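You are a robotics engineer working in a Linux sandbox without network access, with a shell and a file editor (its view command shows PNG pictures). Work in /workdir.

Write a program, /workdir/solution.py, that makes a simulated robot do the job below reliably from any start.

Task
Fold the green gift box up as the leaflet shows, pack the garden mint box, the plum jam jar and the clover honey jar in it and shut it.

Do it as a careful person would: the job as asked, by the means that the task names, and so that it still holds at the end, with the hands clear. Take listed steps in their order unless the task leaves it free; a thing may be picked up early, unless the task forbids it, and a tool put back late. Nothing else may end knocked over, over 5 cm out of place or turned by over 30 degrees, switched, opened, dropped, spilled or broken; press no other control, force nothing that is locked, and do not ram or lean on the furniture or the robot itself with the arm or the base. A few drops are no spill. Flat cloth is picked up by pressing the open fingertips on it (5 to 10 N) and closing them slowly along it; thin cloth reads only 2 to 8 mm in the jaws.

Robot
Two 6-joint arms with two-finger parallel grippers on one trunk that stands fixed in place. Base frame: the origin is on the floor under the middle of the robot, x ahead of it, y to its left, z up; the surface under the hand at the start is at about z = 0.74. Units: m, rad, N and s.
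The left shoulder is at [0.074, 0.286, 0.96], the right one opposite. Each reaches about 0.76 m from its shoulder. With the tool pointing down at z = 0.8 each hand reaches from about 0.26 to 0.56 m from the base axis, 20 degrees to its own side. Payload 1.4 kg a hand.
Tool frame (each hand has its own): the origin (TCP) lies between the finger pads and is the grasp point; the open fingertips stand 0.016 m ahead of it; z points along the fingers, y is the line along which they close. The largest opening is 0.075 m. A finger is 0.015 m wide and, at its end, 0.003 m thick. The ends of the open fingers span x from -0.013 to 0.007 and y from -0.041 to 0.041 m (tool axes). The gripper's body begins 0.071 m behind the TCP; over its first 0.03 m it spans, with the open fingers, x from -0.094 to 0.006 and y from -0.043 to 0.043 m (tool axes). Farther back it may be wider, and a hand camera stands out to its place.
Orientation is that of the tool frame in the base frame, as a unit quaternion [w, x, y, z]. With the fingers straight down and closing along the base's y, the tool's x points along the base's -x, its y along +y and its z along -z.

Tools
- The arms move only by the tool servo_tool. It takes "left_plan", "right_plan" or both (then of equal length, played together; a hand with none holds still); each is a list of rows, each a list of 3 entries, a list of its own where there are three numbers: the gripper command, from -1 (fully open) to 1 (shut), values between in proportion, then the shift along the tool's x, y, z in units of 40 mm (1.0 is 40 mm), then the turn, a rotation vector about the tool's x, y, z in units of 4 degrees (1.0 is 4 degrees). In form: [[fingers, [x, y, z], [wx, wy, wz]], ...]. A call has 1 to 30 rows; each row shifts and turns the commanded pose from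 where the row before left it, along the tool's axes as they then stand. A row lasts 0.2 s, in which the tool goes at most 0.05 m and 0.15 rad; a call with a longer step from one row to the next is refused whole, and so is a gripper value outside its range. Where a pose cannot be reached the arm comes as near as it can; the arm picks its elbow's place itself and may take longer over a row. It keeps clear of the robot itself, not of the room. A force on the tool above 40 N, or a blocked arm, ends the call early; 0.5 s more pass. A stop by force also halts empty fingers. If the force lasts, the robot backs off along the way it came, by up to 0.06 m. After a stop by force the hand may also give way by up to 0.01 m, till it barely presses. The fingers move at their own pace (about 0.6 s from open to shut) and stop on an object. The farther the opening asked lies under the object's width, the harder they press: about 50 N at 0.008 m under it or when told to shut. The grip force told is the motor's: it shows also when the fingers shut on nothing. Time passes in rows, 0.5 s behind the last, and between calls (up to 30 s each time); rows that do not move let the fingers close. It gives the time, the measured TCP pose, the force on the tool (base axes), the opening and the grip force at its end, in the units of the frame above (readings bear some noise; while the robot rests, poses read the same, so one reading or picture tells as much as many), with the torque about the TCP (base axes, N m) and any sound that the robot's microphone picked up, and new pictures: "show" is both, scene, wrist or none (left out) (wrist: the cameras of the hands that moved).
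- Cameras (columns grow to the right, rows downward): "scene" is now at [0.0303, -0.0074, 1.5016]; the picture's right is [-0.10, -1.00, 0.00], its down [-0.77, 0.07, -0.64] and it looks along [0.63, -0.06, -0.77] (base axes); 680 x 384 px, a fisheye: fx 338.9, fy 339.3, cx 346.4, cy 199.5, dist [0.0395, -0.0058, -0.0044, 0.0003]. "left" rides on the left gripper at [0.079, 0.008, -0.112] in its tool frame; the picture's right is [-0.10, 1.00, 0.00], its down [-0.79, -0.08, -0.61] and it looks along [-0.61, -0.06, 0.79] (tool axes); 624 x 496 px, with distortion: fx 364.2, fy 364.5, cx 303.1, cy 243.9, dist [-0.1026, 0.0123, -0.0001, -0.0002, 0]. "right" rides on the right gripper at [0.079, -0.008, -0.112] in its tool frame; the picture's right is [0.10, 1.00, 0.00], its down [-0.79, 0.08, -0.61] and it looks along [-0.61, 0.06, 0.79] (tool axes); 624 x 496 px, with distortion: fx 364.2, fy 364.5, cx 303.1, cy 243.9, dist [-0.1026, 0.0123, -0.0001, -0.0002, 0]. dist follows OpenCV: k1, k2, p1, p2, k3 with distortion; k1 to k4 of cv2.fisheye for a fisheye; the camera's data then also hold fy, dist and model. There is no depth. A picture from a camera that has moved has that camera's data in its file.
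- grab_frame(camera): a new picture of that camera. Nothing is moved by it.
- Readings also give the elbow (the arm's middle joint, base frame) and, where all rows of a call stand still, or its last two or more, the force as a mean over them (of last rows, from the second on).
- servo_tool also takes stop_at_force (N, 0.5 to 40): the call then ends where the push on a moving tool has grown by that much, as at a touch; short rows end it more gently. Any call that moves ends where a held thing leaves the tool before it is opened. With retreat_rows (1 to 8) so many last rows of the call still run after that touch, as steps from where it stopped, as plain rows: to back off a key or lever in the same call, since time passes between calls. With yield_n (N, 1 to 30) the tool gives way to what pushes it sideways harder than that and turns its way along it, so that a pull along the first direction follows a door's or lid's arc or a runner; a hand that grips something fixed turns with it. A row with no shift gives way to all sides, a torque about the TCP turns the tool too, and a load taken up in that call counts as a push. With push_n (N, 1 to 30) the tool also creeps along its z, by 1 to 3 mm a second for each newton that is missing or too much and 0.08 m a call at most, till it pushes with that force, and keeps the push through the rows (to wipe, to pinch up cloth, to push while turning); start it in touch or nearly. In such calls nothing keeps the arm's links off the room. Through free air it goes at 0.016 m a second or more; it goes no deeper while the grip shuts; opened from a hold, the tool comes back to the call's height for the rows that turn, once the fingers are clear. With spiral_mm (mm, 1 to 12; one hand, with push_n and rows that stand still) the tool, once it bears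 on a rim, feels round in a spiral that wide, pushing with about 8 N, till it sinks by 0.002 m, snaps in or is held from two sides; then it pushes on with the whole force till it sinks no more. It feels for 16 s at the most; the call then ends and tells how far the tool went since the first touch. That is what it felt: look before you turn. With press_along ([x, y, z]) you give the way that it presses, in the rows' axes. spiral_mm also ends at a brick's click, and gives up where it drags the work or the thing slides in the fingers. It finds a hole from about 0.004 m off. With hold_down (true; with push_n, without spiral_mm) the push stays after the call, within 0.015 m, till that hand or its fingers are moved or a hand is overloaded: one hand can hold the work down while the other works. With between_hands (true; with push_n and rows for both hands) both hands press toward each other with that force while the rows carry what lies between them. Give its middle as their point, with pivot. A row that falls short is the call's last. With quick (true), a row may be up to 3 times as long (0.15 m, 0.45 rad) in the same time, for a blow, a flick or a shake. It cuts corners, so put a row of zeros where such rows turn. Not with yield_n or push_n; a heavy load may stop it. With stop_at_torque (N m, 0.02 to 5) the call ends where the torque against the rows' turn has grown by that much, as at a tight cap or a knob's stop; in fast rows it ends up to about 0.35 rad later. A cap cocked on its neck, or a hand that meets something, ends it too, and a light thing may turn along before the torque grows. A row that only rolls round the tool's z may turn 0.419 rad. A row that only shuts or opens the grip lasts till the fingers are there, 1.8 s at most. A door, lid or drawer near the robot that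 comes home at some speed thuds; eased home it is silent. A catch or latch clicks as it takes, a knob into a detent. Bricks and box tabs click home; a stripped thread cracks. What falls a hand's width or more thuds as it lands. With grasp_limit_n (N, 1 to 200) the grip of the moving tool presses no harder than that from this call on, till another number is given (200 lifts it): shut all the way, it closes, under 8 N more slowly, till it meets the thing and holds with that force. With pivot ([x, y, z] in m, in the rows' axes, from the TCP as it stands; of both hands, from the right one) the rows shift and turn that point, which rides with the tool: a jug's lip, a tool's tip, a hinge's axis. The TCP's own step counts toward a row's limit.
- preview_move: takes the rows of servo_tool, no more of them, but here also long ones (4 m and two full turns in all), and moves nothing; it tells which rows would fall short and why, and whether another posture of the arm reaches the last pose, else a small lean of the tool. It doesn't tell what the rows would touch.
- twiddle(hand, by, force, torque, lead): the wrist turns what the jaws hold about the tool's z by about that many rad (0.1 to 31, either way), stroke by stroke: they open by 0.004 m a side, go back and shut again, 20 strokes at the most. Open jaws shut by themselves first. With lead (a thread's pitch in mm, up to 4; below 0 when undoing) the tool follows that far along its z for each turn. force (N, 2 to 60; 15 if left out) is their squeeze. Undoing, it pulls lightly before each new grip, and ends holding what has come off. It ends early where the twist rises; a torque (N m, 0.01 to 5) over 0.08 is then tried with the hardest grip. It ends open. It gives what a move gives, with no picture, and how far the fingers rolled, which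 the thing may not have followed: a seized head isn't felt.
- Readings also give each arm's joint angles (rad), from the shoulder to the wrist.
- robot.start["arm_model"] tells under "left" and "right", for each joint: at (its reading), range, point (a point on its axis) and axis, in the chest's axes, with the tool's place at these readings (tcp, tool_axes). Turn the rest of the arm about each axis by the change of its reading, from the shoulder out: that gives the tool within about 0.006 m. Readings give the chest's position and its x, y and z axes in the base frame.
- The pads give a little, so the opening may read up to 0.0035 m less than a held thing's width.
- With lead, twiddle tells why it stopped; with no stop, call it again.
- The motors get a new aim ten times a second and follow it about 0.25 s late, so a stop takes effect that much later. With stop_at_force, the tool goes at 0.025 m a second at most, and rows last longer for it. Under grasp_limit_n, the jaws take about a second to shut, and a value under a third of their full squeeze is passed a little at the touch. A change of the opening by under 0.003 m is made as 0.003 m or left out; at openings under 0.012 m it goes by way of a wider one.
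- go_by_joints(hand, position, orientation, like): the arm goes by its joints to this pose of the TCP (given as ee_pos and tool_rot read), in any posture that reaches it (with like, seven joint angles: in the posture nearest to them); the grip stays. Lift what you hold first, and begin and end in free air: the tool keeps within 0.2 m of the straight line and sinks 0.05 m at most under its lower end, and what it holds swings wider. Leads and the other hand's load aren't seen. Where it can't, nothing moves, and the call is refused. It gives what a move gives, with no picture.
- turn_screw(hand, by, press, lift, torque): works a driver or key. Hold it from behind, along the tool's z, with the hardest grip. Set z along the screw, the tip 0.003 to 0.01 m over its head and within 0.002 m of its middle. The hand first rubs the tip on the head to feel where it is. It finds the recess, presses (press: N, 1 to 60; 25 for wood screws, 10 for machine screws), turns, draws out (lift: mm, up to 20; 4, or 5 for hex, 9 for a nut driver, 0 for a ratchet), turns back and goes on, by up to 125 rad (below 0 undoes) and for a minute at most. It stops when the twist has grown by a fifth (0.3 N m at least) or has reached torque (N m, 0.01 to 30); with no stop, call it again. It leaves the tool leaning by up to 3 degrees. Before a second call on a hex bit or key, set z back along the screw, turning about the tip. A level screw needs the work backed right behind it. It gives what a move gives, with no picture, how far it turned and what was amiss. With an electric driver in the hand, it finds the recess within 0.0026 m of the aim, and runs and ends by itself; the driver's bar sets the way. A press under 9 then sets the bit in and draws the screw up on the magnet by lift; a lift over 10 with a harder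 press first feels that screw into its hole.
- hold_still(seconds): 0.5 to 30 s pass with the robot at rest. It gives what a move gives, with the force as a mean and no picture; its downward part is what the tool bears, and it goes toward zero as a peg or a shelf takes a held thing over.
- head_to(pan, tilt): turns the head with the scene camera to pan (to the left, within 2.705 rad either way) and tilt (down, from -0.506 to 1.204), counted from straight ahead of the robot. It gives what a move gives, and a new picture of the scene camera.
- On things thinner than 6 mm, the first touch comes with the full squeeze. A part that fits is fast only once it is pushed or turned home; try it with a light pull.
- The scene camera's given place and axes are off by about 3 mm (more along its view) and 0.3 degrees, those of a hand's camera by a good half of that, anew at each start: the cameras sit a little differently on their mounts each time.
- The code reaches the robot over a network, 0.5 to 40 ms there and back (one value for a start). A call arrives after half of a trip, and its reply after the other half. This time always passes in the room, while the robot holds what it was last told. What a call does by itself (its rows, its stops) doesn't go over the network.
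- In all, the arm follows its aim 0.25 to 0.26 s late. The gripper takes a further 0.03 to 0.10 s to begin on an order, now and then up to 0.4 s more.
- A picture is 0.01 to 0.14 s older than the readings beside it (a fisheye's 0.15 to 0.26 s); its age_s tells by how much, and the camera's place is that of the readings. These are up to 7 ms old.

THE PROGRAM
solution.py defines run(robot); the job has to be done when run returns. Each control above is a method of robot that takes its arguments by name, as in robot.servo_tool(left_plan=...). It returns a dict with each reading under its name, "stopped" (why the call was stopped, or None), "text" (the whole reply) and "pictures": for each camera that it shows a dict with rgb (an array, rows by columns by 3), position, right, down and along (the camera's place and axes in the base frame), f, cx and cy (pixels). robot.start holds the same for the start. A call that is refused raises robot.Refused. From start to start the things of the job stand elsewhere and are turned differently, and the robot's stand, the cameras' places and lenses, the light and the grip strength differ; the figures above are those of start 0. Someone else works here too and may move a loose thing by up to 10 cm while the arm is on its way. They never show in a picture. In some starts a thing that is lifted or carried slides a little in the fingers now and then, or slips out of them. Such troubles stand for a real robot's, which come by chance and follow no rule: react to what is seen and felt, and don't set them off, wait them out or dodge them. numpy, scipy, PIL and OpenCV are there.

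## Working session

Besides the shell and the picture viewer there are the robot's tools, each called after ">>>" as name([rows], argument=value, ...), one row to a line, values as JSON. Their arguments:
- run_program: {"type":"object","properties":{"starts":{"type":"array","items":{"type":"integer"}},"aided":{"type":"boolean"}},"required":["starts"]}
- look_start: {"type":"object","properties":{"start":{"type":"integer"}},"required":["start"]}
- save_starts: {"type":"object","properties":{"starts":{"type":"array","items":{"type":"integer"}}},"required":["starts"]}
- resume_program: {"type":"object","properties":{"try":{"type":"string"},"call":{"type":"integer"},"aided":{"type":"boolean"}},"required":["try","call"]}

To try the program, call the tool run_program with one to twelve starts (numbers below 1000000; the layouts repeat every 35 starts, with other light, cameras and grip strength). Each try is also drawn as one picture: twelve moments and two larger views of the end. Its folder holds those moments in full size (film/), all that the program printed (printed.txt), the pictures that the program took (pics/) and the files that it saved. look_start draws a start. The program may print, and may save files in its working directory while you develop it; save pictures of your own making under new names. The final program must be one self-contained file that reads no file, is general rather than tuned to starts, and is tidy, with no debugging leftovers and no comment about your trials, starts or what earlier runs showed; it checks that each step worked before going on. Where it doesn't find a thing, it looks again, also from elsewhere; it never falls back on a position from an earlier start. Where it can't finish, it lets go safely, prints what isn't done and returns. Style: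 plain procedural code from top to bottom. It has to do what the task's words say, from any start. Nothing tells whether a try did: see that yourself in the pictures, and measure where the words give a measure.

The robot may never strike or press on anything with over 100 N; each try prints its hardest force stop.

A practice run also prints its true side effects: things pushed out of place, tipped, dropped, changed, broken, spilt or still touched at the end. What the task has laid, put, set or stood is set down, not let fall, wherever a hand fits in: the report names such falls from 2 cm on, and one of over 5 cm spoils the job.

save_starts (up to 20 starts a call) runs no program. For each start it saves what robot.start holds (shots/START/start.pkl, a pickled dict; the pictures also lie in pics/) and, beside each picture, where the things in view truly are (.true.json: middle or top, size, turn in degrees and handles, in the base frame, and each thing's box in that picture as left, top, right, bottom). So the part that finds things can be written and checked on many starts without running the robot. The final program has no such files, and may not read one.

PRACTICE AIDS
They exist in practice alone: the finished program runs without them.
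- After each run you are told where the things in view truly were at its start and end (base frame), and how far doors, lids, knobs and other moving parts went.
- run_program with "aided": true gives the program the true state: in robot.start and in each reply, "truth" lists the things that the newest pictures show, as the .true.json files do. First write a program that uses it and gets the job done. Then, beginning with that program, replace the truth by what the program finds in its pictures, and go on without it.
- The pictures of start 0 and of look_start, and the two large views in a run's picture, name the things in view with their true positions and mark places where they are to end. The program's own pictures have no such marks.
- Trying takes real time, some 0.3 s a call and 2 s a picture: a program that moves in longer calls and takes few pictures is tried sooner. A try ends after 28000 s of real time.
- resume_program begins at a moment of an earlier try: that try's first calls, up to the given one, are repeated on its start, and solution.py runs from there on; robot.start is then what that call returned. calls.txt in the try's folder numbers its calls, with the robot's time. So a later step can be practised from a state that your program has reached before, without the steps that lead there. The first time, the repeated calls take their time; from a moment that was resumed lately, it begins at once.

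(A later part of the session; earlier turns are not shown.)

```bash
cd /workdir; cat dev/table.py
```

```text
# ---------------------------------------------------------------- finding the blank and calibrating on it
def park(h):
    travel(h, (vec(0.34, 0.47 * SIDE[h], 0.96), hand(180 + 25 * SIDE[h], 180 + 30 * SIDE[h], 15), 75, NONE))
def find_blank():
    for pan in (0.1, 0.6, -0.5):
        read(S['robot'].head_to(pan=pan, tilt=1.0))
        wait(0.5)
        views = [snap('scene')]
        KNOWN[:3] = 0.47 * np.cos(pan + 0.35), 0.47 * np.sin(pan + 0.35), -np.pi / 2
        search_box(views, 0.216, 0.018, 170, 10)
        if search_box(views, 0.015, 0.005, 9, 3) > 0.75:
            DOUBT[:] = fit(views, (8, 4, 3, 2), loosen({}))[0]
            return
    raise RuntimeError('the flat box is not to be seen')
def in_free_air(h, q):
    p, R = fk(h, q)
    hull = p + R @ TIP + HULL @ R.T
    return (hull > [0.21, -0.62, TABLE + 0.1]).all() and (hull < [0.6, 0.62, 1.3]).all() and (hull[:, 1] * SIDE[h] > -0.32).all() and p[0] > 0.27
def go_to_viewpoint(h, dice):
    """takes the hand to one more posture from which its camera sees the blank"""
    for _ in range(9000):
        R = hand(*dice.uniform([0, 0, 0], [360, 360, 55]))
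        camera = world(dice.uniform([-110, -40, 0], [110, 150, 0])) - R @ S[h]['eye'][1][:, 2] * dice.uniform(0.25, 0.42)
        p = camera - R @ S[h]['eye'][0]
        q, margin = reading_for(h, p, R)
        if margin > 0.15 and all(in_free_air(h, between) for between in np.linspace(q, S[h]['q'], 10)[:-1]):
            travel(h, (p + R @ TIP, R, 75, NONE))
            return
    raise RuntimeError('the %s camera finds no view of the blank' % h)
def calibrate(h, count):
    """learns from pictures of the flat blank how the arm and its camera truly stand"""
    dice = np.random.default_rng(count)
    for _ in range(3):
        look()
        views = [snap('scene')]
        for _ in range(count):
            go_to_viewpoint(h, dice)
            views.append(snap(h))
        while not all(in_free_air(h, q) for q in np.linspace(S[h]['q'], S[h]['parked'], 10)[1:-1]):
            go_to_viewpoint(h, dice)
        park(h)
        before = KNOWN[:3].copy()
        look()
        if np.abs((KNOWN[:3] - before) / [0.002, 0.002, 0.01]).max() < 1:
            break
    prior, doubt = loosen({}), DOUBT.copy()
    for view in views:
        unsure = DOUBT[SLOT[view['camera']], SLOT[view['camera']]].trace() > 0.002
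        DOUBT[:] = fit([view], (45, 30, 20, 12, 8, 5, 3, 2) if unsure else (16, 12, 8, 5, 3, 2), KNOWN.copy())[0]
    DOUBT[:] = doubt
    DOUBT[:], agree = fit(views, (4, 3, 2, 2), prior)
    if agree < 40 * count:
        raise RuntimeError('the %s camera does not make out the blank' % h)

# ---------------------------------------------------------------- the table and the tray
def from_above(view, centre, cells, cell):
    """the logarithms of red, green and blue on a level grid around a point (rows along x, columns along y), and where they are known"""
    C, A, _ = camera_pose(view)
    grid = np.mgrid[-cells:cells + 1, -cells:cells + 1, 0:1][..., 0].transpose(1, 2, 0) * cell
    rays = (centre + grid - C) @ A
    image = pick(view['rgb'], project(view, rays))
    return np.log(np.float32(image) + 8).transpose(2, 0, 1), image.any(2) & (rays[..., 2] > 0.55 * np.linalg.norm(rays, axis=2))
def best_match(maps, pattern, size, centre, cell, turns, margin=1):
    """slides and turns a pattern, a function of x and y in mm, over maps; gives its best place, turn and score"""
    n, best = int(size / cell / 1000), (None, 0, -np.inf)
    x, y = np.mgrid[-n:n + 1, -n:n + 1] * cell * 1000
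    for yaw in turns:
        kernels = pattern(x * cos(yaw) + y * sin(yaw), y * cos(yaw) - x * sin(yaw))
        score = sum(cv2.filter2D(np.float32(image), -1, np.float32(kernel), borderType=cv2.BORDER_CONSTANT) for image, kernel in zip(maps, kernels))
        score = score[margin:-margin, margin:-margin]
        if score.max() > best[2]:
            best = centre + cell * vec(*(np.array(np.unravel_index(score.argmax(), score.shape)) - len(score) // 2), 0), yaw, score.max()
    return best
def share(mask):
    return mask / mask.sum()
def survey_table():
    """gives how near the table's front edge is, and how far the room behind the box's place reaches"""
    (red, green, blue), _ = from_above(snap('scene'), vec(0.5, 0.1, TABLE), 100, 0.004)
    wood = wooden(red, green, blue)
    free = wood & (green > np.median(green[wood]) - 0.35) | (green - red > -0.07) & (green - blue > 0.2)
    near = np.flatnonzero(free[:88, 25:175].mean(1) < 0.3).max(initial=0)
    far = 113 + np.flatnonzero(free[113:, 107:158].mean(1) < 0.8).min(initial=88)
    return 0.1 + 0.004 * near, 0.1 + 0.004 * far
def tray_pattern(x, y):
    beyond = np.maximum(np.abs(x) - 65, np.abs(y) - 135)
    return [(share((beyond < 0) & (beyond > -22)) - share((beyond > 0) & (beyond < 22))) / 2]
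def find_tray(view, near=vec(0.45, -0.2, 0), span=0.36):
    """gives the middle of the tray at the height of its rim and its turn, or None"""
    centre, turns = vec(*near[:2], TABLE + 0.011), range(0, 180, 5)
    for cell in (0.005, 0.002):
        (red, green, blue), known = from_above(view, centre, int(span / cell), cell)
        wood = wooden(red, green, blue)
        if not wood.any():
            return None
        grey = np.clip(4 - 6 * (red - blue) / np.percentile((red - blue)[wood], 60), -1, 1)
        grey = np.where(green - red > 0.15, -1, grey) * (known & (green > np.median(green[wood]) - 0.6))
        centre, yaw, score = best_match([grey], tray_pattern, 175, centre, cell, turns)
        span, turns = 0.19, np.arange(yaw - 4, yaw + 4.1)
    return (centre, yaw) if score > 0.5 else None
def slide_tray(tray, goal):
    """the right hand takes the tray by a long rim and slides its middle to that y"""
    h = 'right'
    def way(centre, yaw):
        choices = []
        for lean in (0, 20, 40):
            for side, along in ((1, 90), (1, -90), (-1, 90), (-1, -90)):
                R = hand(yaw + along, yaw + along, lean)
                p = centre + side * vec(cos(yaw), sin(yaw), 0) * 0.064 + UP * (0.007 * sin(lean) - 0.006)
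                end, off = p + [0, goal - centre[1], 0], UP * 0.07 - R[:, 2] * 0.05
                choices.append([(place, R, 26, NONE) for place in (p + off, p, end, end + off)])
        return easiest(h, choices)
    for _ in range(3):
        travel(h, way(*tray)[0])
        before, tray = tray[0], find_tray(snap(h), tray[0], 0.26) or tray
        if np.linalg.norm(tray[0] - before) < 0.015:
            break
    above, (p, R, _, _), (end, *_), away = way(*tray)
    travel(h, above)
    move(h, [(p + UP * 0.018, R, 26, NONE)])
    settle(h)
    move(h, [(p, R, 26, -3 * UP)], speed=30)
    press = -UP * bear(h, 6)
    move(h, [(p, R, 0, press)], rest=5, grasp_limit_n=35)
    if S[h]['width'] > 1.5:
        move(h, [(end, R, 0, press + [0, 3 * np.sign(end[1] - p[1]), 0])], speed=50)
        p = end
    move(h, [(p, R, 22, NONE)], rest=2, grasp_limit_n=200)
    move(h, [(p + away[0] - end, R, 22, NONE)])
    park(h)
def blank_points(place, points):
    return points @ rz(place[2]).T / 1000 + [*place[:2], TABLE]
def clear_the_way(places):
    """slides the tray to the right if the blank would come near it at any of these places"""
    swept = np.vstack([blank_points(place, EDGE_POINT[EDGE_CUT]) for place in places])
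    for _ in range(3):
        tray = find_tray(snap('scene'))
        if tray is None:
            return
        def gap(shift):
            within = np.abs((swept - tray[0] + [0, shift, 0]) @ turn(UP, tray[1]))[:, :2] - [0.065, 0.135]
            return np.linalg.norm(np.maximum(within, 0), axis=1).min()
        if gap(0) > 0.045:
            return
        S.setdefault('tray', tray[0][1])
        slide_tray(tray, tray[0][1] - next(shift for shift in np.arange(0.02, 1, 0.005) if gap(shift) > 0.06))
def drag_blank(goal):
    """two fingertips press on the flat blank and take it to its place, stretch by stretch"""
    spots = np.c_[np.mgrid[-200:201:20, -100:260:20].reshape(2, -1).T, np.full(378, CARD)]
    flat = [i for i, name in enumerate(NAMES) if name not in S['bent']]
    spots = spots[np.isin([panel_at(spots[:, :2] + 18 * vec(cos(a), sin(a))) for a in range(0, 360, 45)], flat).all(0)]
    for _ in range(8):
        look()
        way = goal - KNOWN[:3]
        way[2] = (way[2] + np.pi) % (2 * np.pi) - np.pi
        if np.abs(way / [0.008, 0.015, 0.07]).max() < 1:
            return
        places = np.linspace(KNOWN[:3], KNOWN[:3] + way / max(1, abs(way[2]) / 0.65), 6)
        paths, keys = np.array([blank_points(place, spots) for place in places]), {}
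        for h in SIDE:
            distance = np.linalg.norm((paths - shoulder(h))[..., :2], axis=2)
            fault = np.max([max(0.3, S['edge'] + 0.03) - paths[..., 0], distance - 0.57, 0.27 - distance, 0 * distance], axis=(0, 1))
            aside = np.minimum(SIDE[h] * (paths[..., 1] - places[:, 1:2]), 0.12).min(0)
            k = np.argmax(aside - 10 * fault - 0.2 * np.linalg.norm(spots, axis=1) / 1000)
            path, (x, y, _) = paths[:, k], shoulder(h) - paths[3, k]
            R = hand(*np.degrees([np.arctan2(y, x)] * 2), np.interp(distance[:, k].max(), [0.36, 0.57], [0, 40]))
            pull = 2 * (path[-1] - path[0]) / np.linalg.norm(path[-1] - path[0]) - 8 * UP
            keys[h] = [(p + UP * 0.007 * max(0, -R[2, 0]), R, 0, pull) for p in path]
            travel(h, (path[0] + UP * 0.08, R, 0, NONE))
        before = KNOWN[:2].copy()
        look(*SIDE)
        if np.linalg.norm(KNOWN[:2] - before) < 0.012:
            move_both(*[[(p + UP * 0.012, R, 0, NONE)] for p, R, _, _ in (keys[h][0] for h in SIDE)])
            move_both(*[[(*keys[h][0][:3], -8 * UP)] for h in SIDE], speed=30)
            for h in SIDE:
                bear(h, 8)
            move_both(*[[(p, R, 0, pull * [1, 1, 0] + S[h]['aim'][3]) for p, R, _, pull in keys[h]] for h in SIDE], speed=50)
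            move_both(*[[(p + UP * lift, R, 0, NONE) for lift in (0, 0.09)] for p, R, _, _ in (keys[h][-1] for h in SIDE)])
            KNOWN[:3] = places[-1]
        for h in SIDE:
            park(h)
    raise RuntimeError('the blank cannot be brought to a working place')
def workplace(offset):
    """the place for folding, turned by so many degrees from the left arm's line"""
    return vec(S['x'], 0.17, np.arctan2(-0.13, S['x'] - 0.06) + np.radians(offset))
def lay_out():
    for h in SIDE:
        park(h)
        S[h]['parked'] = S[h]['q']
    find_blank()
    for h in SIDE:
        calibrate(h, 7)
    S['edge'], far = survey_table()
    S['x'] = max(np.clip(far - 0.3, 0.355, 0.375), S['edge'] + 0.075)
    clear_the_way([*np.linspace(KNOWN[:3], workplace(-68), 6), workplace(-50)])
    drag_blank(workplace(-68))
    read(S['robot'].head_to(pan=0.1, tilt=1.0))
    for h in SIDE:
        calibrate(h, 10)
```

```bash
cd /workdir; cat dev/fold.py
```

```text
# ---------------------------------------------------------------- holding and carrying
def other(h):
    return 'left' if h == 'right' else 'right'
def own(h, R):
    """an orientation meant for the right side of the box, as the hand h needs it on its own side"""
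    return R if h == 'right' else np.diag([-1, 1, 1]) @ R @ np.diag([1, -1, 1])
def across(h, v):
    return vec(*v) * [-SIDE[h], 1, 1]
def sided(h, p, R, width, force=NONE):
    return pose(across(h, p), own(h, R), width, across(h, force))
def finger(h, p, R, width, which, force=NONE):
    """like sided, but p is the straight edge of one fingertip, the one on the side 'which'"""
    return sided(h, vec(*p) - R @ [7, np.sign(R[:, 1] @ which) * width / 2, 0], R, width, force)
def stand_by(h, width=0):
    travel(h, sided(h, (215, 15, 135), hand(-25, -25, 15), width))
def check(condition, trouble):
    if not condition:
        raise RuntimeError(trouble)
def hold_base(p, R, newtons):
    """the right hand's shut fingertips hold the base down"""
    travel('right', pose(vec(*p, 100) - R[:, 2] * [40, 40, 0], R, 0))
    look('right')
    move('right', [pose((*p, 16), R)])
    settle('right', 2.5)
    move('right', [pose((*p, 3), R, 0, -3 * UP)], speed=30)
    bear('right', newtons)
def let_go(h, width=30, height=0.09):
    p, R, w, F = S[h]['aim']
    move(h, [(p, R, w, NONE)], rest=0)
    if width:
        move(h, [(p, R, width, NONE)], rest=2, grasp_limit_n=200)
    move(h, [(p + UP * 0.03, R, width, NONE), (p + UP * height - R[:, 2] * [0.04, 0.04, 0], R, width, NONE)])
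def carry(h, goal):
    """slides the box, which this hand grips by a wall, to that place on the table"""
    for _ in range(3):
        look()
        way = goal - KNOWN[:3]
        if np.abs(way / [0.007, 0.012, 0.05]).max() < 1:
            return
        (_, _, w, F), (p, R), origin = S[h]['aim'], tip(h), box_frame()[0]
        p[2] = S[h]['aim'][0][2]
        keys = [(origin + [*way[:2] * t, 0.004] + rz(way[2] * t) @ (p - origin), rz(way[2] * t) @ R, w, NONE) for t in np.linspace(0, 1, 5)]
        move(h, keys, speed=60)
        settle(h, 3, 2)
        move(h, [(keys[-1][0] - UP * 0.004, keys[-1][1], w, F)], speed=60)
        KNOWN[:3] = goal
    look()
    check(np.abs((goal - KNOWN[:3]) / [0.02, 0.03, 0.15]).max() < 1, 'the box does not follow the hand')

# ---------------------------------------------------------------- bending the creases of the flat blank
def springs_back_to(most):
    return 0.66 * most - 12
def pinch(name, at, camera, tilt, wanted):
    """one fingertip holds the card down at a crease while the other lifts the panel by its edge, till it stays that far up"""
    h, (_, _, out, outline) = 'left', PANELS[name]
    o = vec(cos(out), sin(out), 0)
    length = np.max((np.array(outline) - at) @ o[:2])
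    start = length + 12
    def key(R, d, degrees, z=3, gap=start, width=start, press=0):
        T = turn([-o[1], o[0], 0], -degrees)
        return pose(vec(*at, z) - o * d + T @ (o * gap / 2 + UP * 7 * max(0, -R[2, 0])), T @ R, width, -UP * press)
    above = easiest(h, [[key(hand(camera, camera, lean), 5, a, z) for a, z in ((-3, 70), (-3, 3), (tilt, 3))] for lean in (0, 8, 16, 24, 32)])[0]
    R, likely = turn([-o[1], o[0], 0], -3) @ box_frame()[1].T @ above[1], angle(name)
    travel(h, above)
    for _ in range(5):
        look(h, expect={name: likely})
        raised = max(0, angle(name))
        if raised > wanted:
            return
        move(h, [key(R, 5, -3, 45), key(R, 5, -3, 14)])
        settle(h)
        move(h, [key(R, 5, -3, press=18)], speed=30)
        d = start / 2 - (local(tip(h)[0]) - vec(*at, 0)) @ o
        move(h, [key(R, d, -3, gap=length * cos(raised) + d, width=0, press=18)], rest=5, grasp_limit_n=14)
        gap = S[h]['width'] + 2
        if gap > 0.7 * length:
            move(h, [key(R, d, a, gap=gap - 2 * sin(a), width=0, press=18) for a in np.linspace(2, tilt, 10)], speed=60, rest=2, grasp_limit_n=9)
            move(h, [key(R, d, a, gap=gap, width=0, press=18) for a in np.linspace(tilt, tilt * 0.6, 4)], speed=80, rest=0)
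            move(h, [key(R, d, tilt * 0.6, press=8)], rest=2, grasp_limit_n=200)
            move(h, [key(R, d, tilt * 0.4, 15), key(R, d, 0, 20), key(R, d, 0, 80)])
            likely = springs_back_to(raised + tilt)
        else:
            move(h, [key(R, d, -3, 6), key(R, d, 0, 80)], grasp_limit_n=200)
    raise RuntimeError('the %s does not stay bent' % name)
def flip_back_ear(side):
    """the left hand takes a raised back ear by its faces and bends it over till it stays upright"""
    h, name, most = 'left', side + ' back ear', 148
    def key(degrees, r, width, press=0):
        R = turn([0, -SIDE[side], 0], 90 - degrees) @ hand(-90, -90, 41)
        return pose(across(side, (94.9 + r * cos(degrees), 97, 1.5 + r * sin(degrees))), R, width, -UP * press)
    for _ in range(3):
        first = np.clip(angle(name) + 10, 50, 90)
        travel(h, key(first + 8, 100, 40))
        move(h, [key(first, 65, 40)])
        settle(h)
        move(h, [key(first, 28, 30)], speed=60)
        move(h, [key(first, 28, 0)], rest=5, grasp_limit_n=30)
        move(h, [key(a, 28, 0, 7) for a in np.linspace(first + 4, most, 8)], speed=90)
        wait(5)
        move(h, [key(a, 28, 0, 5) for a in (120, 92)])
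        move(h, [key(90, 30, 30)], rest=2, grasp_limit_n=200)
        move(h, [key(90, 110, 50)])
        look(h, expect={name: 86})
        if angle(name) > 79:
            return
        most = min(162, most + 8)
    check(angle(name) > 72, 'the %s does not stay up' % name)
def bend_flaps():
    stand_by('left', 72)
    pinch('right inner', (168.2, 0), -90, 55, 13)
    pinch('front', (-35, -59), 180, 46, 13)
    pinch('left inner', (-168.2, 0), -90, 55, 13)
    pinch('left wing', (-87.1, 190), -90, 52, 11)
def fold_back_ears():
    for side in ('right', 'left'):
        pinch(side + ' back ear', across(side, (94.9, 86, 0))[:2], -90, 58, 32)
        flip_back_ear(side)
    stand_by('left', 75)

# ---------------------------------------------------------------- front wall and front ears
def behind(wall, x, degrees, r):
    """a point on the outer face of the front (-1) or back (+1) wall"""
    return vec(x, wall * (59 + r * cos(degrees) + 1.5 * sin(degrees)), 1.5 + r * sin(degrees) - 1.5 * cos(degrees))
def spring(wall, degrees, r):
    """the push that the crease of that wall takes"""
    return vec(0, -wall * sin(degrees), cos(degrees)) * (100 + 1.6 * degrees) / r
def on_front(degrees, push=1, shift=NONE):
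    """the left hand astride the front wall: its outer finger rides on the wall's edge, and later pushes on its face"""
    r, width, lean, below, more = (np.interp(degrees, (21, 35, 50, 65, 85, 100, 120, 135, 156), values) for values in (
        (62.6, 62.6, 62.6, 62.6, 62.6, 54, 54, 54, 54), (75, 75, 75, 75, 60, 45, 40, 32, 24), (4, 6, 9, 13, 17, 22, 26, 28, 28),
        (17, 17, 16, 14, 10, 0, 0, 0, 0), (0, 0, 0, 0, 0, 1, 1, 1.3, 1.7)))
    force = spring(-1, degrees, 54) * more if more else vec(0, 3.7, 1.3 * (degrees > 30))
    return finger('left', behind(-1, -14, degrees, r) - UP * below + shift, turn([1, 0, 0], lean) @ hand(0, 0, 43), width, [0, -1, 0], force * push)
def brace(newtons):
    p, R, w, F = S['right']['aim']
    move('right', [(p, R, w, box_frame()[1] @ vec(0, -newtons, F[2]))], rest=0)
def raise_front():
    h, most = 'left', 156
    stand_by('right')
    hold_base((79, 32), hand(-12, -12, 37), 27)
    for _ in range(3):
        first = angle('front')
        travel(h, on_front(first, 0, (0, -7, 80)))
        look(h)
        move(h, [on_front(first, 0, (0, -7, 0))])
        settle(h)
        brace(3)
        move(h, [on_front(a) for a in (first, 35, 50, 65, 85) if a >= first], speed=50)
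        move(h, [on_front(a) for a in (100, 120, 135, most)], speed=70)
        settle(h, 2, 3)
        wait(10)
        brace(0)
        move(h, [on_front(120, 0, (0, -3, 0)), on_front(100, 0, (0, -5, 0)), on_front(85, 0, (0, -12, 0)), on_front(85, 0, (0, -12, 60))])
        look(h, expect={'front': 89, 'left front ear': -28, 'right front ear': -28})
        if angle('front') > 85:
            return
        most = min(164, most + 5)
    check(angle('front') > 81, 'the front wall does not stay up')
def grip_front(h):
    def key(r, width, press=0):
        return sided(h, behind(-1, 58, angle('front'), r) + [0, 1.5, 0], turn([1, 0, 0], 90 - angle('front')) @ hand(0, 0, 32), width, -UP * press)
    travel(h, key(115, 40))
    look(h)
    move(h, [key(38, 36)])
    settle(h)
    move(h, [key(38, 0)], rest=5, grasp_limit_n=25)
    check(1 < S[h]['width'] < 8, 'the front wall is not in the %s hand' % h)
    move(h, [key(38, 0, 14)])
def fold_front_ear(h):
    """shut fingertips sweep the ear in, while the other hand holds the front wall"""
    name, most = h + ' front ear', 142
    def key(degrees, r=42, push=1, gap=0, lift=0):
        along, normal = vec(cos(degrees), sin(degrees), 0), vec(sin(degrees), -cos(degrees), 0)
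        p = turn([1, 0, 0], 5) @ (vec(94.9, 0, 24 + lift) + along * r + normal * (6 + gap)) + [0, -59, 1.5]
        return sided(h, p, hand(-12, -8, 36), 0, -normal * 100 / r * push)
    for _ in range(3):
        first = angle(name)
        travel(h, key(first, 45, 0, 24, 70))
        move(h, [key(first, 42, 0, 20)], rest=0)
        move(h, [key(a) for a in np.linspace(first, most, 11)], speed=70)
        settle(h, 2.5, 2)
        wait(4)
        move(h, [key(a, push=0) for a in (105, 85, 65)] + [key(55, 50, 0, 25, 25), key(40, 50, 0, 25, 80)])
        look(h, expect={name: 82})
        if angle(name) > 77:
            return
        most = min(156, most + 9)
    check(angle(name) > 70, 'the %s does not stay in' % name)
def fold_front_ears():
    grip_front('left')
    let_go('right', 0)
    carry('left', workplace(-60))
    fold_front_ear('right')
    grip_front('right')
    let_go('left')
    carry('right', workplace(-68))
    fold_front_ear('left')
    stand_by('left', 40)
    carry('right', workplace(-50))
    let_go('right')

# ---------------------------------------------------------------- back wall and side walls
def on_lid(degrees, x, width, dip=0, above=0, push=0, press=0, pitch=None):
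    """the left hand at the lid's side, its lower finger at the outer face of the lid or its wing"""
    pitch = np.interp(degrees, (20, 37, 50, 65, 77), (-20, 2, 11, 19, 22)) if pitch is None else pitch
    R = turn([1, 0, 0], degrees - 90) @ turn(UP, -dip) @ hand(0, 0, 90 - pitch)
    inward = vec(0, -sin(degrees), cos(degrees))
    p = behind(1, x, degrees, 121) + inward * (above + 1.5 * (width == 0))
    return finger('left', p, R, width, -inward, spring(1, degrees, 121) * push - UP * press)
def on_wing_root(degrees, width=0, push=1):
    dip = np.interp(degrees, (0, 24, 50, 77), (28, 25, 14, 6))
    return on_lid(degrees, 102, width, dip, 15 * np.tan(np.radians(dip)), push)
def grip_wing():
    """the left hand's lower finger goes under the raised wing, and the jaws take it"""
    h = 'left'
    look(h, expect={'left wing': angle('left wing')})
    back, dip = max(0, angle('back')), np.clip(angle('left wing') + 6, 28, 42)
    def low(x, above, press=0):
        return on_lid(back, x, 40, dip, above, press=press)
    move(h, [low(165, 9)])
    settle(h, 2.5)
    move(h, [low(160, 3, 3), low(125, 3, 2)], speed=40, rest=0)
    move(h, [low(102, 7)], speed=40)
    settle(h, 3)
    move(h, [low(102, 8)[:2] + (8, NONE), on_wing_root(back + 1, push=0)], speed=60, rest=4, grasp_limit_n=30)
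    return S[h]['width'] > 1
def raise_back():
    """the left hand lifts the lid by its wing, which brings the back wall up, and takes hold of the lid"""
    h = 'left'
    hold_base((-5, 30), hand(0, -30, 36), 16)
    for _ in range(3):
        travel(h, on_lid(max(0, angle('back')), 175, 40, 28, 80))
        if grip_wing():
            first = angle('back')
            move(h, [on_wing_root(max(a, first), push=push) for a, push in ((4, 2), (14, 2), (22, 1))], speed=70)
            settle(h, 3)
            move(h, [on_wing_root(max(a, first)) for a in (22, 30, 37, 50, 65, 77, 90)], speed=60, grasp_limit_n=8)
            settle(h, 3)
            move(h, [on_wing_root(77, push=0.5)], speed=60)
            look(expect={'back': 77, 'left wing': 6})
            move(h, [on_wing_root(77, 22, 0.5)], rest=2)
            move(h, [on_lid(77, 74, 22, 3, push=0.5)], speed=50)
            settle(h, 3)
            move(h, [on_lid(77, 74, 0, push=0.5)], rest=5, grasp_limit_n=30)
            look(expect={'back': 77, 'lid': 0, 'left wing': 3})
            if S[h]['width'] > 1 and angle('back') > 65:
                move(h, [on_lid(77, 74, 0, press=4)])
                let_go('right', 0, 0.11)
                stand_by('right')
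                return
        release_lid()
        look(h, expect={'back': 25, 'left wing': 25})
    raise RuntimeError('the back wall does not come up')
def on_inner(outer, inner, r):
    """a point on the outside of the right inner wall, and the direction into it"""
    top = max(0, min(inner / 2, inner - 22))
    R, t = folded({'right outer': outer, 'right top': top, 'right inner': inner - top})['right inner']
    return R @ [168.2 + r, 20, 0] + t, R[:, 2]
def at_side(h, p, lean, width, force=NONE, pitch=30):
    return finger(h, p, turn([0, 1, 0], lean) @ hand(-90, -90, pitch), width, [-1, 0, 0], force)
def side_angles(h, outer, top, inner, ears):
    believe({h + ' outer': outer, h + ' top': top, h + ' inner': inner, h + ' front ear': ears, h + ' back ear': ears})
def roll_side(h):
    """one stroke raises the outer wall and rolls the inner wall over the ears"""
    first = angle(h + ' inner')
    edge = on_inner(0, first, 60.3)[0]
    travel(h, at_side(h, edge + [14, 0, 70], 32, 0))
    look(h)
    move(h, [at_side(h, (*edge[:2] + [14, 0], 7), 32, 0)])
    settle(h)
    move(h, [at_side(h, np.maximum(on_inner(o, i, 60.3)[0] + [2, 0, -18], 7), 32, 0, (-4, 0, 0)) for o, i in ((0, first), (1, max(first, 40)), (4, 55), (14, 66))], speed=50)
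    def push_along(*stations):
        keys = []
        for outer, inner, lean, width, pitch in stations:
            p, n = on_inner(outer, inner, 43)
            keys.append(at_side(h, p - 3 * n, lean, width, 3.3 * n if outer < 90 else (-1, 0, -3.3), pitch))
        move(h, keys, speed=50, grasp_limit_n=15)
    push_along((30, 70, 32, 20, 38), (50, 72, 32, 72, 46), (72, 76, 30, 72, 48), (90, 86, 24, 60, 48))
    if h == 'right':
        move('left', [on_lid(94, 74, 0, press=4)], speed=60)
        settle('left')
    push_along((90, 110, 14, 54, 48), (90, 130, 6, 42, 49), (90, 150, 0, 30, 50))
    believe({'back': 88})
    side_angles(h, 90, 60, 100, 90)
def latch_side(h):
    """the palm presses the double wall down while the jaws line its tabs up with the slots, till they click"""
    def clamp(width, press, z=16, rest=3, grip=200):
        move(h, [at_side(h, (95 - width / 2, 20, z), 0, width, -UP * press, 50)], speed=40, rest=rest, grasp_limit_n=grip)
        return 'click' in S['last']
    look()
    S[h]['contact'] = vec(0.007, 0, -0.083)
    clamp(0, 0, 34, 5)
    clamp(34, 0, 34, 1)
    clamp(34, 6)
    light = bear(h, 9)
    for _ in range(4):
        clamp(34, light)
        hard = bear(h, 30)
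        clamp(34, hard, rest=15)
        clamp(34, light - 3, rest=1)
        clamp(0, light - 3, rest=5)
        clamp(0, hard - 6, rest=2)
        hard = bear(h, 30)
        heard = any(clamp(width, hard, rest=rest, grip=grip) for width, grip, rest in ((0, 12, 2), (0, 5, 12), (16, 30, 5)))
        if heard:
            clamp(16, hard, rest=8)
            break
    move(h, [at_side(h, (84, 20, 28), 0, 24, pitch=50)], speed=30, rest=2, grasp_limit_n=200)
    S[h]['contact'] = NONE
    move(h, [at_side(h, (80, 0, 90), 0, 30, pitch=40)])
    check(heard, 'the %s tabs have not clicked' % h)
    side_angles(h, 90, 90, 90, 90)
    S['bent'] -= {h + ' ' + part for part in ('inner', 'front ear', 'back ear')}
def grip_side(h, y=-12, pitch=30):
    travel(h, at_side(h, (75, y - 20, 110), 0, 40, pitch=pitch))
    look(h)
    move(h, [at_side(h, (76, y, 32), 0, 38, pitch=pitch)])
    settle(h)
    move(h, [at_side(h, (95, y, 32), 0, 0, pitch=pitch)], rest=5, grasp_limit_n=30)
    check(5 < S[h]['width'] < 15, 'the %s wall is not in the hand' % h)
    move(h, [at_side(h, (95, y, 32), 0, 0, -12 * UP, pitch)])
def release_lid():
    move('left', [(*S['left']['aim'][:2], 50, NONE)], rest=3, grasp_limit_n=200)
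    degrees = angle('back')
    move('left', [on_lid(degrees + 6, 165, 50, 28 * cos(degrees), pitch=np.interp(degrees, (0, 80), (-20, 52)))])
    stand_by('left')
def fold_right_side():
    roll_side('right')
    latch_side('right')
def fold_left_side():
    grip_side('right')
    release_lid()
    look('left', expect={'lid': 0, 'left wing': 3})
    carry('right', vec(0.41, 0.17, np.radians(-88)))
    roll_side('left')
    latch_side('left')
    stand_by('left')
```

```bash
cd /workdir/dev; cat dbg.py stages.py mk items.py chk.py pr dr.py fl.py tq.py
```

```text
# ======== development only
import pickle, sys, traceback
np.set_printoptions(suppress=True,linewidth=200)
TN={'front wall':'front','back wall':'back','lid':'lid','tuck flap':'tuck'}
for _s in SIDE: TN.update({_s+' front ear':_s+' front ear',_s+' back ear':_s+' back ear',_s+' outer wall':_s+' outer',_s+' wall top':_s+' top',_s+' inner wall':_s+' inner',_s+' lid wing':_s+' wing'})
AB={n:''.join(w[0] for w in n.split()) if ' ' in n else {'front':'F','back':'B'}.get(n,n) for n in NAMES}
TRUE={}
class Log:
    def __init__(s, robot):
        s.r = robot; s.start = robot.start; s.Refused = robot.Refused; s.log = []; s.n = 0
        s.keep('start', {}, robot.start)
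    def keep(s, name, kw, r):
        d = {k: v for k, v in r.items() if k != 'pictures'}
        d['pictures'] = {c: {k: (v if k != 'rgb' else cv2.imencode('.jpg', v[:, :, ::-1], [1, 97])[1]) for k, v in p.items()} for c, p in (r.get('pictures') or {}).items()}
        d['known']=KNOWN.copy(); d['at']=caller()
        s.log.append((s.n, name, kw, d))
        if d['pictures']:
          for t in r.get('truth',[]):
            k=t['name'].replace('green gift box','').strip()
            if k in TN: TRUE[TN[k]]=t['now']
            else: TRUE[k or 'box']=t
    def __getattr__(s, name):
        def f(**kw):
            s.n += 1
            r = getattr(s.r, name)(**kw)
            s.keep(name, kw, r)
            for l in r.get('text','').split('\n'):
                if 'lick' in l or 'ound' in l or 'thud' in l or 'out of reach' in l: print('! #%d'%s.n,caller(),l[:150])
            if r.get('stopped'): print('! #%d'%s.n,caller(),'STOP',str(r['stopped'])[:110])
            return r
        return f
def caller():
    f=sys._getframe(); out=[]
    while f:
        n=f.f_code.co_name
        if f.f_globals is globals() and n[0]!='<' and n not in('caller','f','keep','send','move','move_both','travel','settle','bear','look','snap','wrapped','run','where','truth','wait','__init__','after_look'): out.append('%s:%d'%(n,f.f_lineno-f.f_code.co_firstlineno))
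        f=f.f_back
    return out[0] if out else ''
def where(h,t=''):
    p,R=tip(h); Q=box_frame()[1]
    print('   m #%d'%S['robot'].n,caller(),t,h[0],local(p).round(1),'err',((p-S[h]['aim'][0])@Q*1000).round(),'F',(S[h]['force']@Q).round(),'w',round(S[h]['width'],1),S[h]['grip'])
def state(): return ' '.join('%s=%.0f'%(AB[k],v) for k,v in TRUE.items() if k in AB and abs(v)>1.5)
def truth(*cams):
    for c in ('scene',*cams): S['robot'].grab_frame(camera=c)
    b=TRUE.get('box'); print('  T #%d'%S['robot'].n,caller(),b and (b['centre'],b['yaw'],b['tilt']),state())
def wrap(name,after):
    f=globals()[name]
    def wrapped(*a,**k):
        try: r=f(*a,**k)
        except RuntimeError as e:
            if name=='look': after(None,*a,**k)
            raise
        after(r,*a,**k); return r
    globals()[name]=wrapped
def after_look(views,*hands,expect={}):
    b=TRUE.get('box'); e=''
    if b: e='err %.0f %.0f %.0f'%(*(KNOWN[:2]-b['centre'][:2])*1000,np.degrees(KNOWN[2])-b['yaw'])+(' TILT %d'%b['tilt'] if b['tilt']>1 else '')
    print('L #%d'%S['robot'].n,caller(),'%.0f %.0f %.0f'%(KNOWN[0]*1000,KNOWN[1]*1000,np.degrees(KNOWN[2])),e,views and ','.join('%d/%d'%(v['agree'],v['belied']) for v in views),' '.join('%s %.0f(%.0f)'%(AB[k],angle(k),TRUE.get(k,-99)) for k in expect),'|',state())
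wrap('look',after_look)
wrap('move',lambda r,h,*a,**k:where(h)); wrap('move_both',lambda r,*a,**k:[where(h) for h in SIDE]); wrap('settle',lambda r,h,*a,**k:where(h,'settled')); wrap('bear',lambda r,h,*a,**k:where(h,'bear %.0f'%r))
wrap('find_tray',lambda r,v,*a:print('tray',v and v['camera'],r,[TRUE.get('preserves tray',{}).get(k) for k in('centre','yaw')])); wrap('survey_table',lambda r:print('table',np.round(r,3)))
def after_cal(r,h,n):
    e=KNOWN[SLOT[h]]; print('cal',h[0],(e[6:9]*1000).round(),np.degrees(e[12:18]).round(1),'scene',(KNOWN[SLOT['scene']][:3]*1000).round(1),np.degrees(KNOWN[SLOT['scene']][3:]).round(2))
wrap('calibrate',after_cal)
def mark(name):
    S.setdefault('marks',{})[name]=pickle.dumps(({k:v for k,v in S.items() if k not in('robot','reply','marks')},KNOWN,DOUBT,TRUE))
    print('MARK',name,S['robot'].n)
def run(robot):
    robot=Log(robot)
    begin(robot)
    first=0
    if 'RESUME' in globals():
        for name,st in RESUME.items():
            s,k,d,t=pickle.loads(st)
            if np.abs(s['left']['q']-S['left']['q']).max()+np.abs(s['right']['q']-S['right']['q']).max()<0.01:
                S.update(s); KNOWN[:]=k; DOUBT[:]=d; TRUE.update(t); first=[n for n,_ in STAGES].index(name[0])+1
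    old=sys.stdout; sys.stdout=open('out.txt','w')
    try:
        for name,f in STAGES[first:]:
            f(); mark(name)
            if name==LAST: break
    except Exception: traceback.print_exc(file=sys.stdout); print(traceback.format_exc()[-200:],file=old)
    finally:
        pickle.dump(robot.log,open('log.pkl','wb')); pickle.dump(S.get('marks',{}),open('marks.pkl','wb')); sys.stdout.close(); sys.stdout=old
STAGES=[('lay',lay_out),('flaps',bend_flaps),('ears',fold_back_ears),('front',raise_front),('fears',fold_front_ears),('back',raise_back),('right',fold_right_side),('left',fold_left_side)]
#!/usr/bin/env python3
# mk LASTSTAGE [MARK RUN...]
import sys,os,glob,pickle,re
os.chdir('/workdir/dev')
src=''.join(open(f).read() for f in ['arm.py','vis.py','see.py','table.py','fold.py','items.py','lid.py','dbg.py','stages.py'] if os.path.exists(f))
src+='\nLAST=%r\n'%sys.argv[1]
if len(sys.argv)>2:
    R={}
    for pat in sys.argv[3:]:
      for run in sorted(glob.glob('/workdir/runs/'+pat+'*')):
        m=re.findall(r'MARK %s (\d+)'%sys.argv[2],open(run+'/out.txt').read())
        if not m: continue
        n=int(m[-1])+int(open(run+'/calls.txt').read().strip().split('\n')[-1].split()[0])-pickle.load(open(run+'/log.pkl','rb'))[-1][0]
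        R[sys.argv[2],run]=pickle.load(open(run+'/marks.pkl','rb'))[sys.argv[2]]
        print('resume',os.path.basename(run),n)
    src+='\nRESUME=%r\n'%R
open('/workdir/solution.py','w').write(src); compile(src,'s','exec')

# ---------------------------------------------------------------- finding and packing the gifts
def lid_pattern(x, y):
    r = np.hypot(x, y)
    return [(share(r < 21) + share((r > 15) & (r < 21))) / 2 - share((r > 23) & (r < 31))]
def mint_pattern(x, y):
    leaf, top = np.hypot(x - 18, y) < 9, (np.abs(x) < 35) & (np.abs(y) < 22.5)
    white, around = top & (x < 1), (np.abs(x + 17) < 26) & (np.abs(y) < 30.5)
    return [share(leaf) - share(top & (np.hypot(x - 18, y) > 14)), share(white) - share(around & ~white)]
# name: height at which it is sought (mm), its looks from the logarithms of red, green and blue, pattern, turns, least score
LOOKS = {'garden mint box': (26, lambda r, g, b: [np.clip(g - r, -0.1, 0.2), g + b - r], mint_pattern, range(0, 360, 6), 0.2),
         'plum jam jar': (34, lambda r, g, b: [np.clip(r - g, 0.2, 0.9)], lid_pattern, [0], 0.2),
         'clover honey jar': (34, lambda r, g, b: [r + g - b], lid_pattern, [0], 0.2)}
def find_item(name, view, near, span):
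    """gives the place of the item's foot and its turn, or None; near holds the height of what it stands on"""
    height, looks, pattern, turns, least = LOOKS[name]
    centre = near + UP * height / 1000
    for cell in (0.003, 0.001):
        colours, known = from_above(view, centre, int((span + 0.045) / cell), cell)
        known &= colours.max(0) > np.percentile(colours[0], 75) - 0.7
        maps = [np.where(known, image, np.median(image[known])) for image in looks(*colours)]
        centre, yaw, score = best_match(maps, pattern, 54, centre, cell, turns, int(0.045 / cell))
        span, turns = 0.006, np.arange(yaw - 8, yaw + 9, 2) if len(turns) > 1 else turns
    S['score'] = score
    return (centre - UP * height / 1000, yaw) if score > least else None
# dry run against an ideal robot: chk.py [starts...]
import traceback,sys,numpy as np,pickle,geo,io,contextlib
from lay import load
EDGE=dict(zip(range(35),[22,19,22,22,19,19,32,19,27,19,22,32,19,22,27,19,27,22,22,22,22,27,19,27,22,32,27,22,32,32,32,22,19,32,19]))
src=open('/workdir/solution.py').read().split('\nRESUME=')[0]
def dry(st,hits):
    G={}; exec(src,G); S=G['S']; K=G['KNOWN']; last={}; th=load(st); T={}
    P=np.array([th[n]['centre'] for n in('garden mint box','clover honey jar','plum jam jar')]) if 'plum jam jar' in th and 'clover honey jar' in th and 'garden mint box' in th else None
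    if 'preserves tray' in th: c,yaw=np.array(th['preserves tray']['centre']),th['preserves tray']['yaw']
    else: c,yaw=P[1].copy(),np.degrees(np.arctan2(*(P[0]-P[2])[1::-1]))+90
    c[2]=.751; T.update(c=c,yaw=yaw,gone=set())
    def items():
        d=np.array([-np.sin(np.radians(yaw)),np.cos(np.radians(yaw)),0]); s=np.sign((th['garden mint box']['centre']-c)@d) if 'garden mint box' in th else 1
        return {n:T['c']+d*.083*k*s for n,k in(('garden mint box',1),('clover honey jar',0),('plum jam jar',-1))}
    def note(k,d):
        fr=sys._getframe(); names=[]
        while fr:
            if fr.f_code.co_filename=='<string>' and fr.f_code.co_name not in('f','plan','move','send','run','target','settle','move_both','wrapped','<listcomp>','<lambda>'): names.append('%s:%d'%(fr.f_code.co_name,fr.f_lineno-fr.f_code.co_firstlineno))
            fr=fr.f_back
        w='<'.join(names[:2]); h=hits.setdefault(w,{}); h[k]=min(h.get(k,(999,0)),(d,st))
    def check(h,q):
        p,R=G['true_pose'](h,q); O,Q=G['box_frame'](); geo.KNOWN[:]=K
        Pp=last[h]={k:v for k,v in geo.place(G['local'](p+R@G['TIP']),Q.T@R,S[h]['opening'],h).items()}; o='left' if h=='right' else 'right'
        Wd={k:O+X@Q.T/1000 for k,X in Pp.items()}; last[h]=np.vstack(list(Wd.values()))[::3]
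        m=np.minimum(q-G['Q_LOW'],G['Q_HIGH']-q)
        if m.min()<.07: note(h[0]+'.q%d'%(m.argmin()+1),np.degrees(m.min()))
        if q[2]<.55: note(h[0]+'.far',np.degrees(q[2]))
        fr=sys._getframe(); tr=False
        while fr: tr|=fr.f_code.co_name=='travel'; fr=fr.f_back
        ang={n:G['angle'](n) for n in G['NAMES'][1:]}
        for k,X in Pp.items():
            W=Wd[k]
            if k[0]!='f' or tr:
                if X[:,2].min()<8: note(h[0]+'.'+k+'/table',X[:,2].min())
                if X[:,2].min()<260:
                  for n,d in geo.panel_dist(X[::2],ang).items():
                    if d<10: note(h[0]+'.'+k+'/'+n,d)
            for n,ci in items().items():
                d=np.hypot(np.maximum(np.linalg.norm((W-ci)[:,:2],axis=1)-.03,0),np.maximum(W[:,2]-.783,0)).min()*1000
                if d<8 and n not in T['gone'] and n!=T.get('now'): note(h[0]+'.'+k+'/'+n[:5],d)
            if k not in('arm','motor') and W[np.abs(W[:,1])<.45,0].min(initial=1)<0.19: note(h[0]+'.'+k+'/BODY',W[:,0].min()*1000)
            d=(EDGE[st]/100+.45+(W[:,2]-.74)*.5-W[:,0])[(W[:,1]>-.05)&(W[:,2]<1.0)].min(initial=1)*1000
            if d<10: note(h[0]+'.'+k+'/leaflet',d)
        if o in last:
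            d=geo.cKDTree(last[h]).query(last[o])[0].min()*1000
            if d<22: note('hands',d)
    st0=G['steps']; cnt=[0]
    def steps(h,q0,q1,w):
        r=st0(h,q0,q1,w); cnt[0]+=1
        if len(r)>2:
            for q,_ in r[::2]: check(h,q)
        elif cnt[0]%3==0: check(h,S[h]['target'])
        return r
    G['steps']=steps
    def find_blank(): b=th['green gift box']; K[:3]=*b['centre'][:2],np.radians(b['yaw'])
    def look(*h,expect={}): G['believe'](expect); return []
    def slide(tray,goal,f=G['slide_tray']): f(tray,goal); print(st,'tray shift %.2f to %.2f'%(goal-T['c'][1],goal),file=sys.stderr); T['c']=np.array([T['c'][0],goal,T['c'][2]])
    def find_item(name,*a,**k):
        T['now']=name; T['gone'].add(name)
        return (items()[name]*[1,1,0]+[0,0,.745],yaw)
    G.update(find_blank=find_blank,look=look,snap=lambda c:{'camera':c},fit=lambda *a:(G['DOUBT'],9999),find_tray=lambda *a:(T['c'],yaw),slide_tray=slide,survey_table=lambda:(EDGE[st]/100,EDGE[st]/100+.47),find_item=find_item,truth=lambda *a:0)
    if FAST: G['calibrate']=lambda *a:0
    class Fake:
        Refused=Exception
        def __init__(s,st):
            s.start=dict(pickle.load(open(f'/workdir/shots/{st}/start.pkl','rb'))); s.d=dict(s.start,pictures={}); s.t=0; s.n=0
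        def put(s,h,q):
            k=-G['SIDE'][h]; s.d[h+'_joint angles']=[k*q[0],q[1],0,q[2],q[3],k*q[4]+np.pi/2,k*q[5]]; check(h,q)
        def servo_tool(s,**k):
            for h in('left','right'):
                if h+'_plan' in k: s.put(h,S[h]['target']); n=len(k[h+'_plan']); s.d[h+'_width']=max(S[h]['opening'],0)/1000 or ({14:.062,9:.062}.get(k.get('grasp_limit_n'),.044 if T.get('now') else .009 if 'grip_side' in [f.name for f in traceback.extract_stack()] else .003))
            s.t+=n*.2+.5; s.n+=1
            for h in('left','right'): s.d[h+'_wrist_force']=list(-S[h]['aim'][3])
            s.d['text']='click'
            return dict(s.d)
        def __getattr__(s,n): return lambda **k:dict(s.d)
    r=Fake(st); G['run'](r)
    return r.t,r.n
args=sys.argv[1:]; FAST='f' in args; starts=range(35) if 'all' in args else [int(a) for a in args if a.isdigit()] or [5]; hits={}
for st in starts:
    t=dry(st,hits)
    if len(starts)<4: print(st,'sim time, calls',np.round(t))
for w,h in hits.items(): print(w,', '.join('%s %.0f@%d'%(k,*v) for k,v in h.items()))
#!/bin/sh
# pr RUN [grep pattern]; default hides move lines
for d in $(ls -d /workdir/runs/$1*); do echo "== $(basename $d)"; if [ -n "$2" ]; then grep -E "$2" $d/out.txt; else grep -vE '^   m |^    |\^\^' $d/out.txt; fi | sed -E 's/  */ /g; s/\[ /[/g; s/ \]/]/g; s/\. / /g; s/\.\]/]/g; s/array//g; s/np.float64//g' | cut -c1-${W:-170}; done
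# dr.py RUN n1 n2 ... : pictures of these calls with the model as it stood after the look
import sys,pickle
exec(''.join(open('/workdir/dev/'+f).read() for f in ('arm.py','vis.py','see.py','table.py')))
from lg import load,rgb
np.set_printoptions(suppress=True,linewidth=200,precision=3)
class R0:
    def __init__(s,st): s.start=st
def start(run):
    log=load(run); st=dict(log[0][3]); st['pictures']={c:rgb(p) for c,p in st['pictures'].items()}; begin(R0(st)); return log
def draw(view,reach=3,size=620):
    im=view['rgb'][:,:,::-1].copy(); turns,shifts=panels_in_room(); C,A,_=camera_pose(view)
    W=np.einsum('nij,nj->ni',turns[EDGE_PANEL],EDGE_POINT/1000)+shifts[EDGE_PANEL]; U=project(view,(W-C)@A)
    if view['camera']=='scene':
        lo,hi=U.min(0)-15,U.max(0)+15; k=min(size/(hi-lo)[0],size*.795/(hi-lo)[1]); o=(lo+hi)/2*k-[size/2,size*.4]
    else: k=size/624; o=np.zeros(2)
    im=cv2.warpAffine(im,np.array([[k,0,-o[0]],[0,k,-o[1]]]),(size,int(size*.795)),flags=cv2.INTER_CUBIC)
    pt=lambda u:tuple(int(v) for v in np.clip(np.rint(u*k-o),-999,9999))
    for u in U: cv2.circle(im,pt(u),1,(255,0,0),-1)
    P,_,g,of,_=match_edges(view,reach,turns,shifts,EDGE_PANEL>=0)
    if len(P):
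      for u,e in zip(project(view,(P+g*(of/(g*g).sum(1))[:,None]-C)@A),of): cv2.circle(im,pt(u),1,(0,255,255) if abs(e)<1.2 else (0,0,255),-1)
    return im if view['camera']=='scene' else im[::-1,::-1].copy()
def sheet(ims,n=3):
    while len(ims)%n and len(ims)>n: ims.append(ims[0]*0)
    cv2.imwrite('t.jpg',np.vstack([np.hstack(ims[i:i+n]) for i in range(0,len(ims),n)]),[1,90])
if __name__=='__main__':
    import os
    ims=[]
    for a in sys.argv[1:]:
        if '_' in a: log=start(a); continue
        n=int(a); nxt=next((e for e in log[n:] if e[1]!='grab_frame'),log[-1]); KNOWN[:]=nxt[3]['known']
        for c,p in log[n][3]['pictures'].items():
            v=as_view(c,rgb(p)); im=draw(v,size=int(os.environ.get('SZ',500))) if not os.environ.get('RAW') else (v['rgb'][::-1,::-1,::-1] if c!='scene' else cv2.resize(v['rgb'][40:334,130:500,::-1],(624,496),interpolation=cv2.INTER_CUBIC)).copy()
            cv2.putText(im,'%s %s'%(a,c),(4,16),0,0.55,(0,255,255),1); ims.append(im)
    sheet(ims,int(os.environ.get('N',3)))
# fl.py RUN n0 n1 : both hands' tips and forces (box frame) for these calls
import sys
exec(open('/workdir/dev/tq.py').read())
from lg import load
log=load(sys.argv[1]); S['left']={};S['right']={}
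for n,name,kw,d in log[int(sys.argv[2]):int(sys.argv[3])+1]:
    if name in('grab_frame','preview_move'): continue
    KNOWN[:]=d['known']; read(d); Q=box_frame()[1]
    print(n,d['at'],*['%s %s F%s w%.0f'%(h[0],local(tip(h)[0]).round().astype(int),(S[h]['force']@Q).round().astype(int),S[h]['width']) for h in SIDE],str(d['stopped'] or '')[:30])
# helper: load library without robot, ideal calibration
import numpy as np
src=''.join(open('/workdir/dev/'+f).read() for f in ('arm.py','vis.py','see.py','table.py','fold.py','items.py','lid.py') if __import__('os').path.exists('/workdir/dev/'+f))
exec(src); S.update(left={},right={},bent=set())
np.set_printoptions(suppress=True,linewidth=200,precision=2)
def show(h,key,t=''):
    p,R=key[:2]; q,m=reading_for(h,p-R@TIP,R); print(t,'m %.2f'%m,np.degrees(q).round(),'hull x %.0f'%(np.min(p[0]+HULL@R[0])*1000),'tip',(p*1000).round())
import geo
def hull(h,key):
    geo.KNOWN[:]=KNOWN; p,R,w,_=key; return geo.place(local(p),box_frame()[1].T@R,w or 0,h)
def gaps(h,key,angles,o=None,lim=15): return geo.clear(hull(h,key),angles,o and hull(other(h),o),lim)
```

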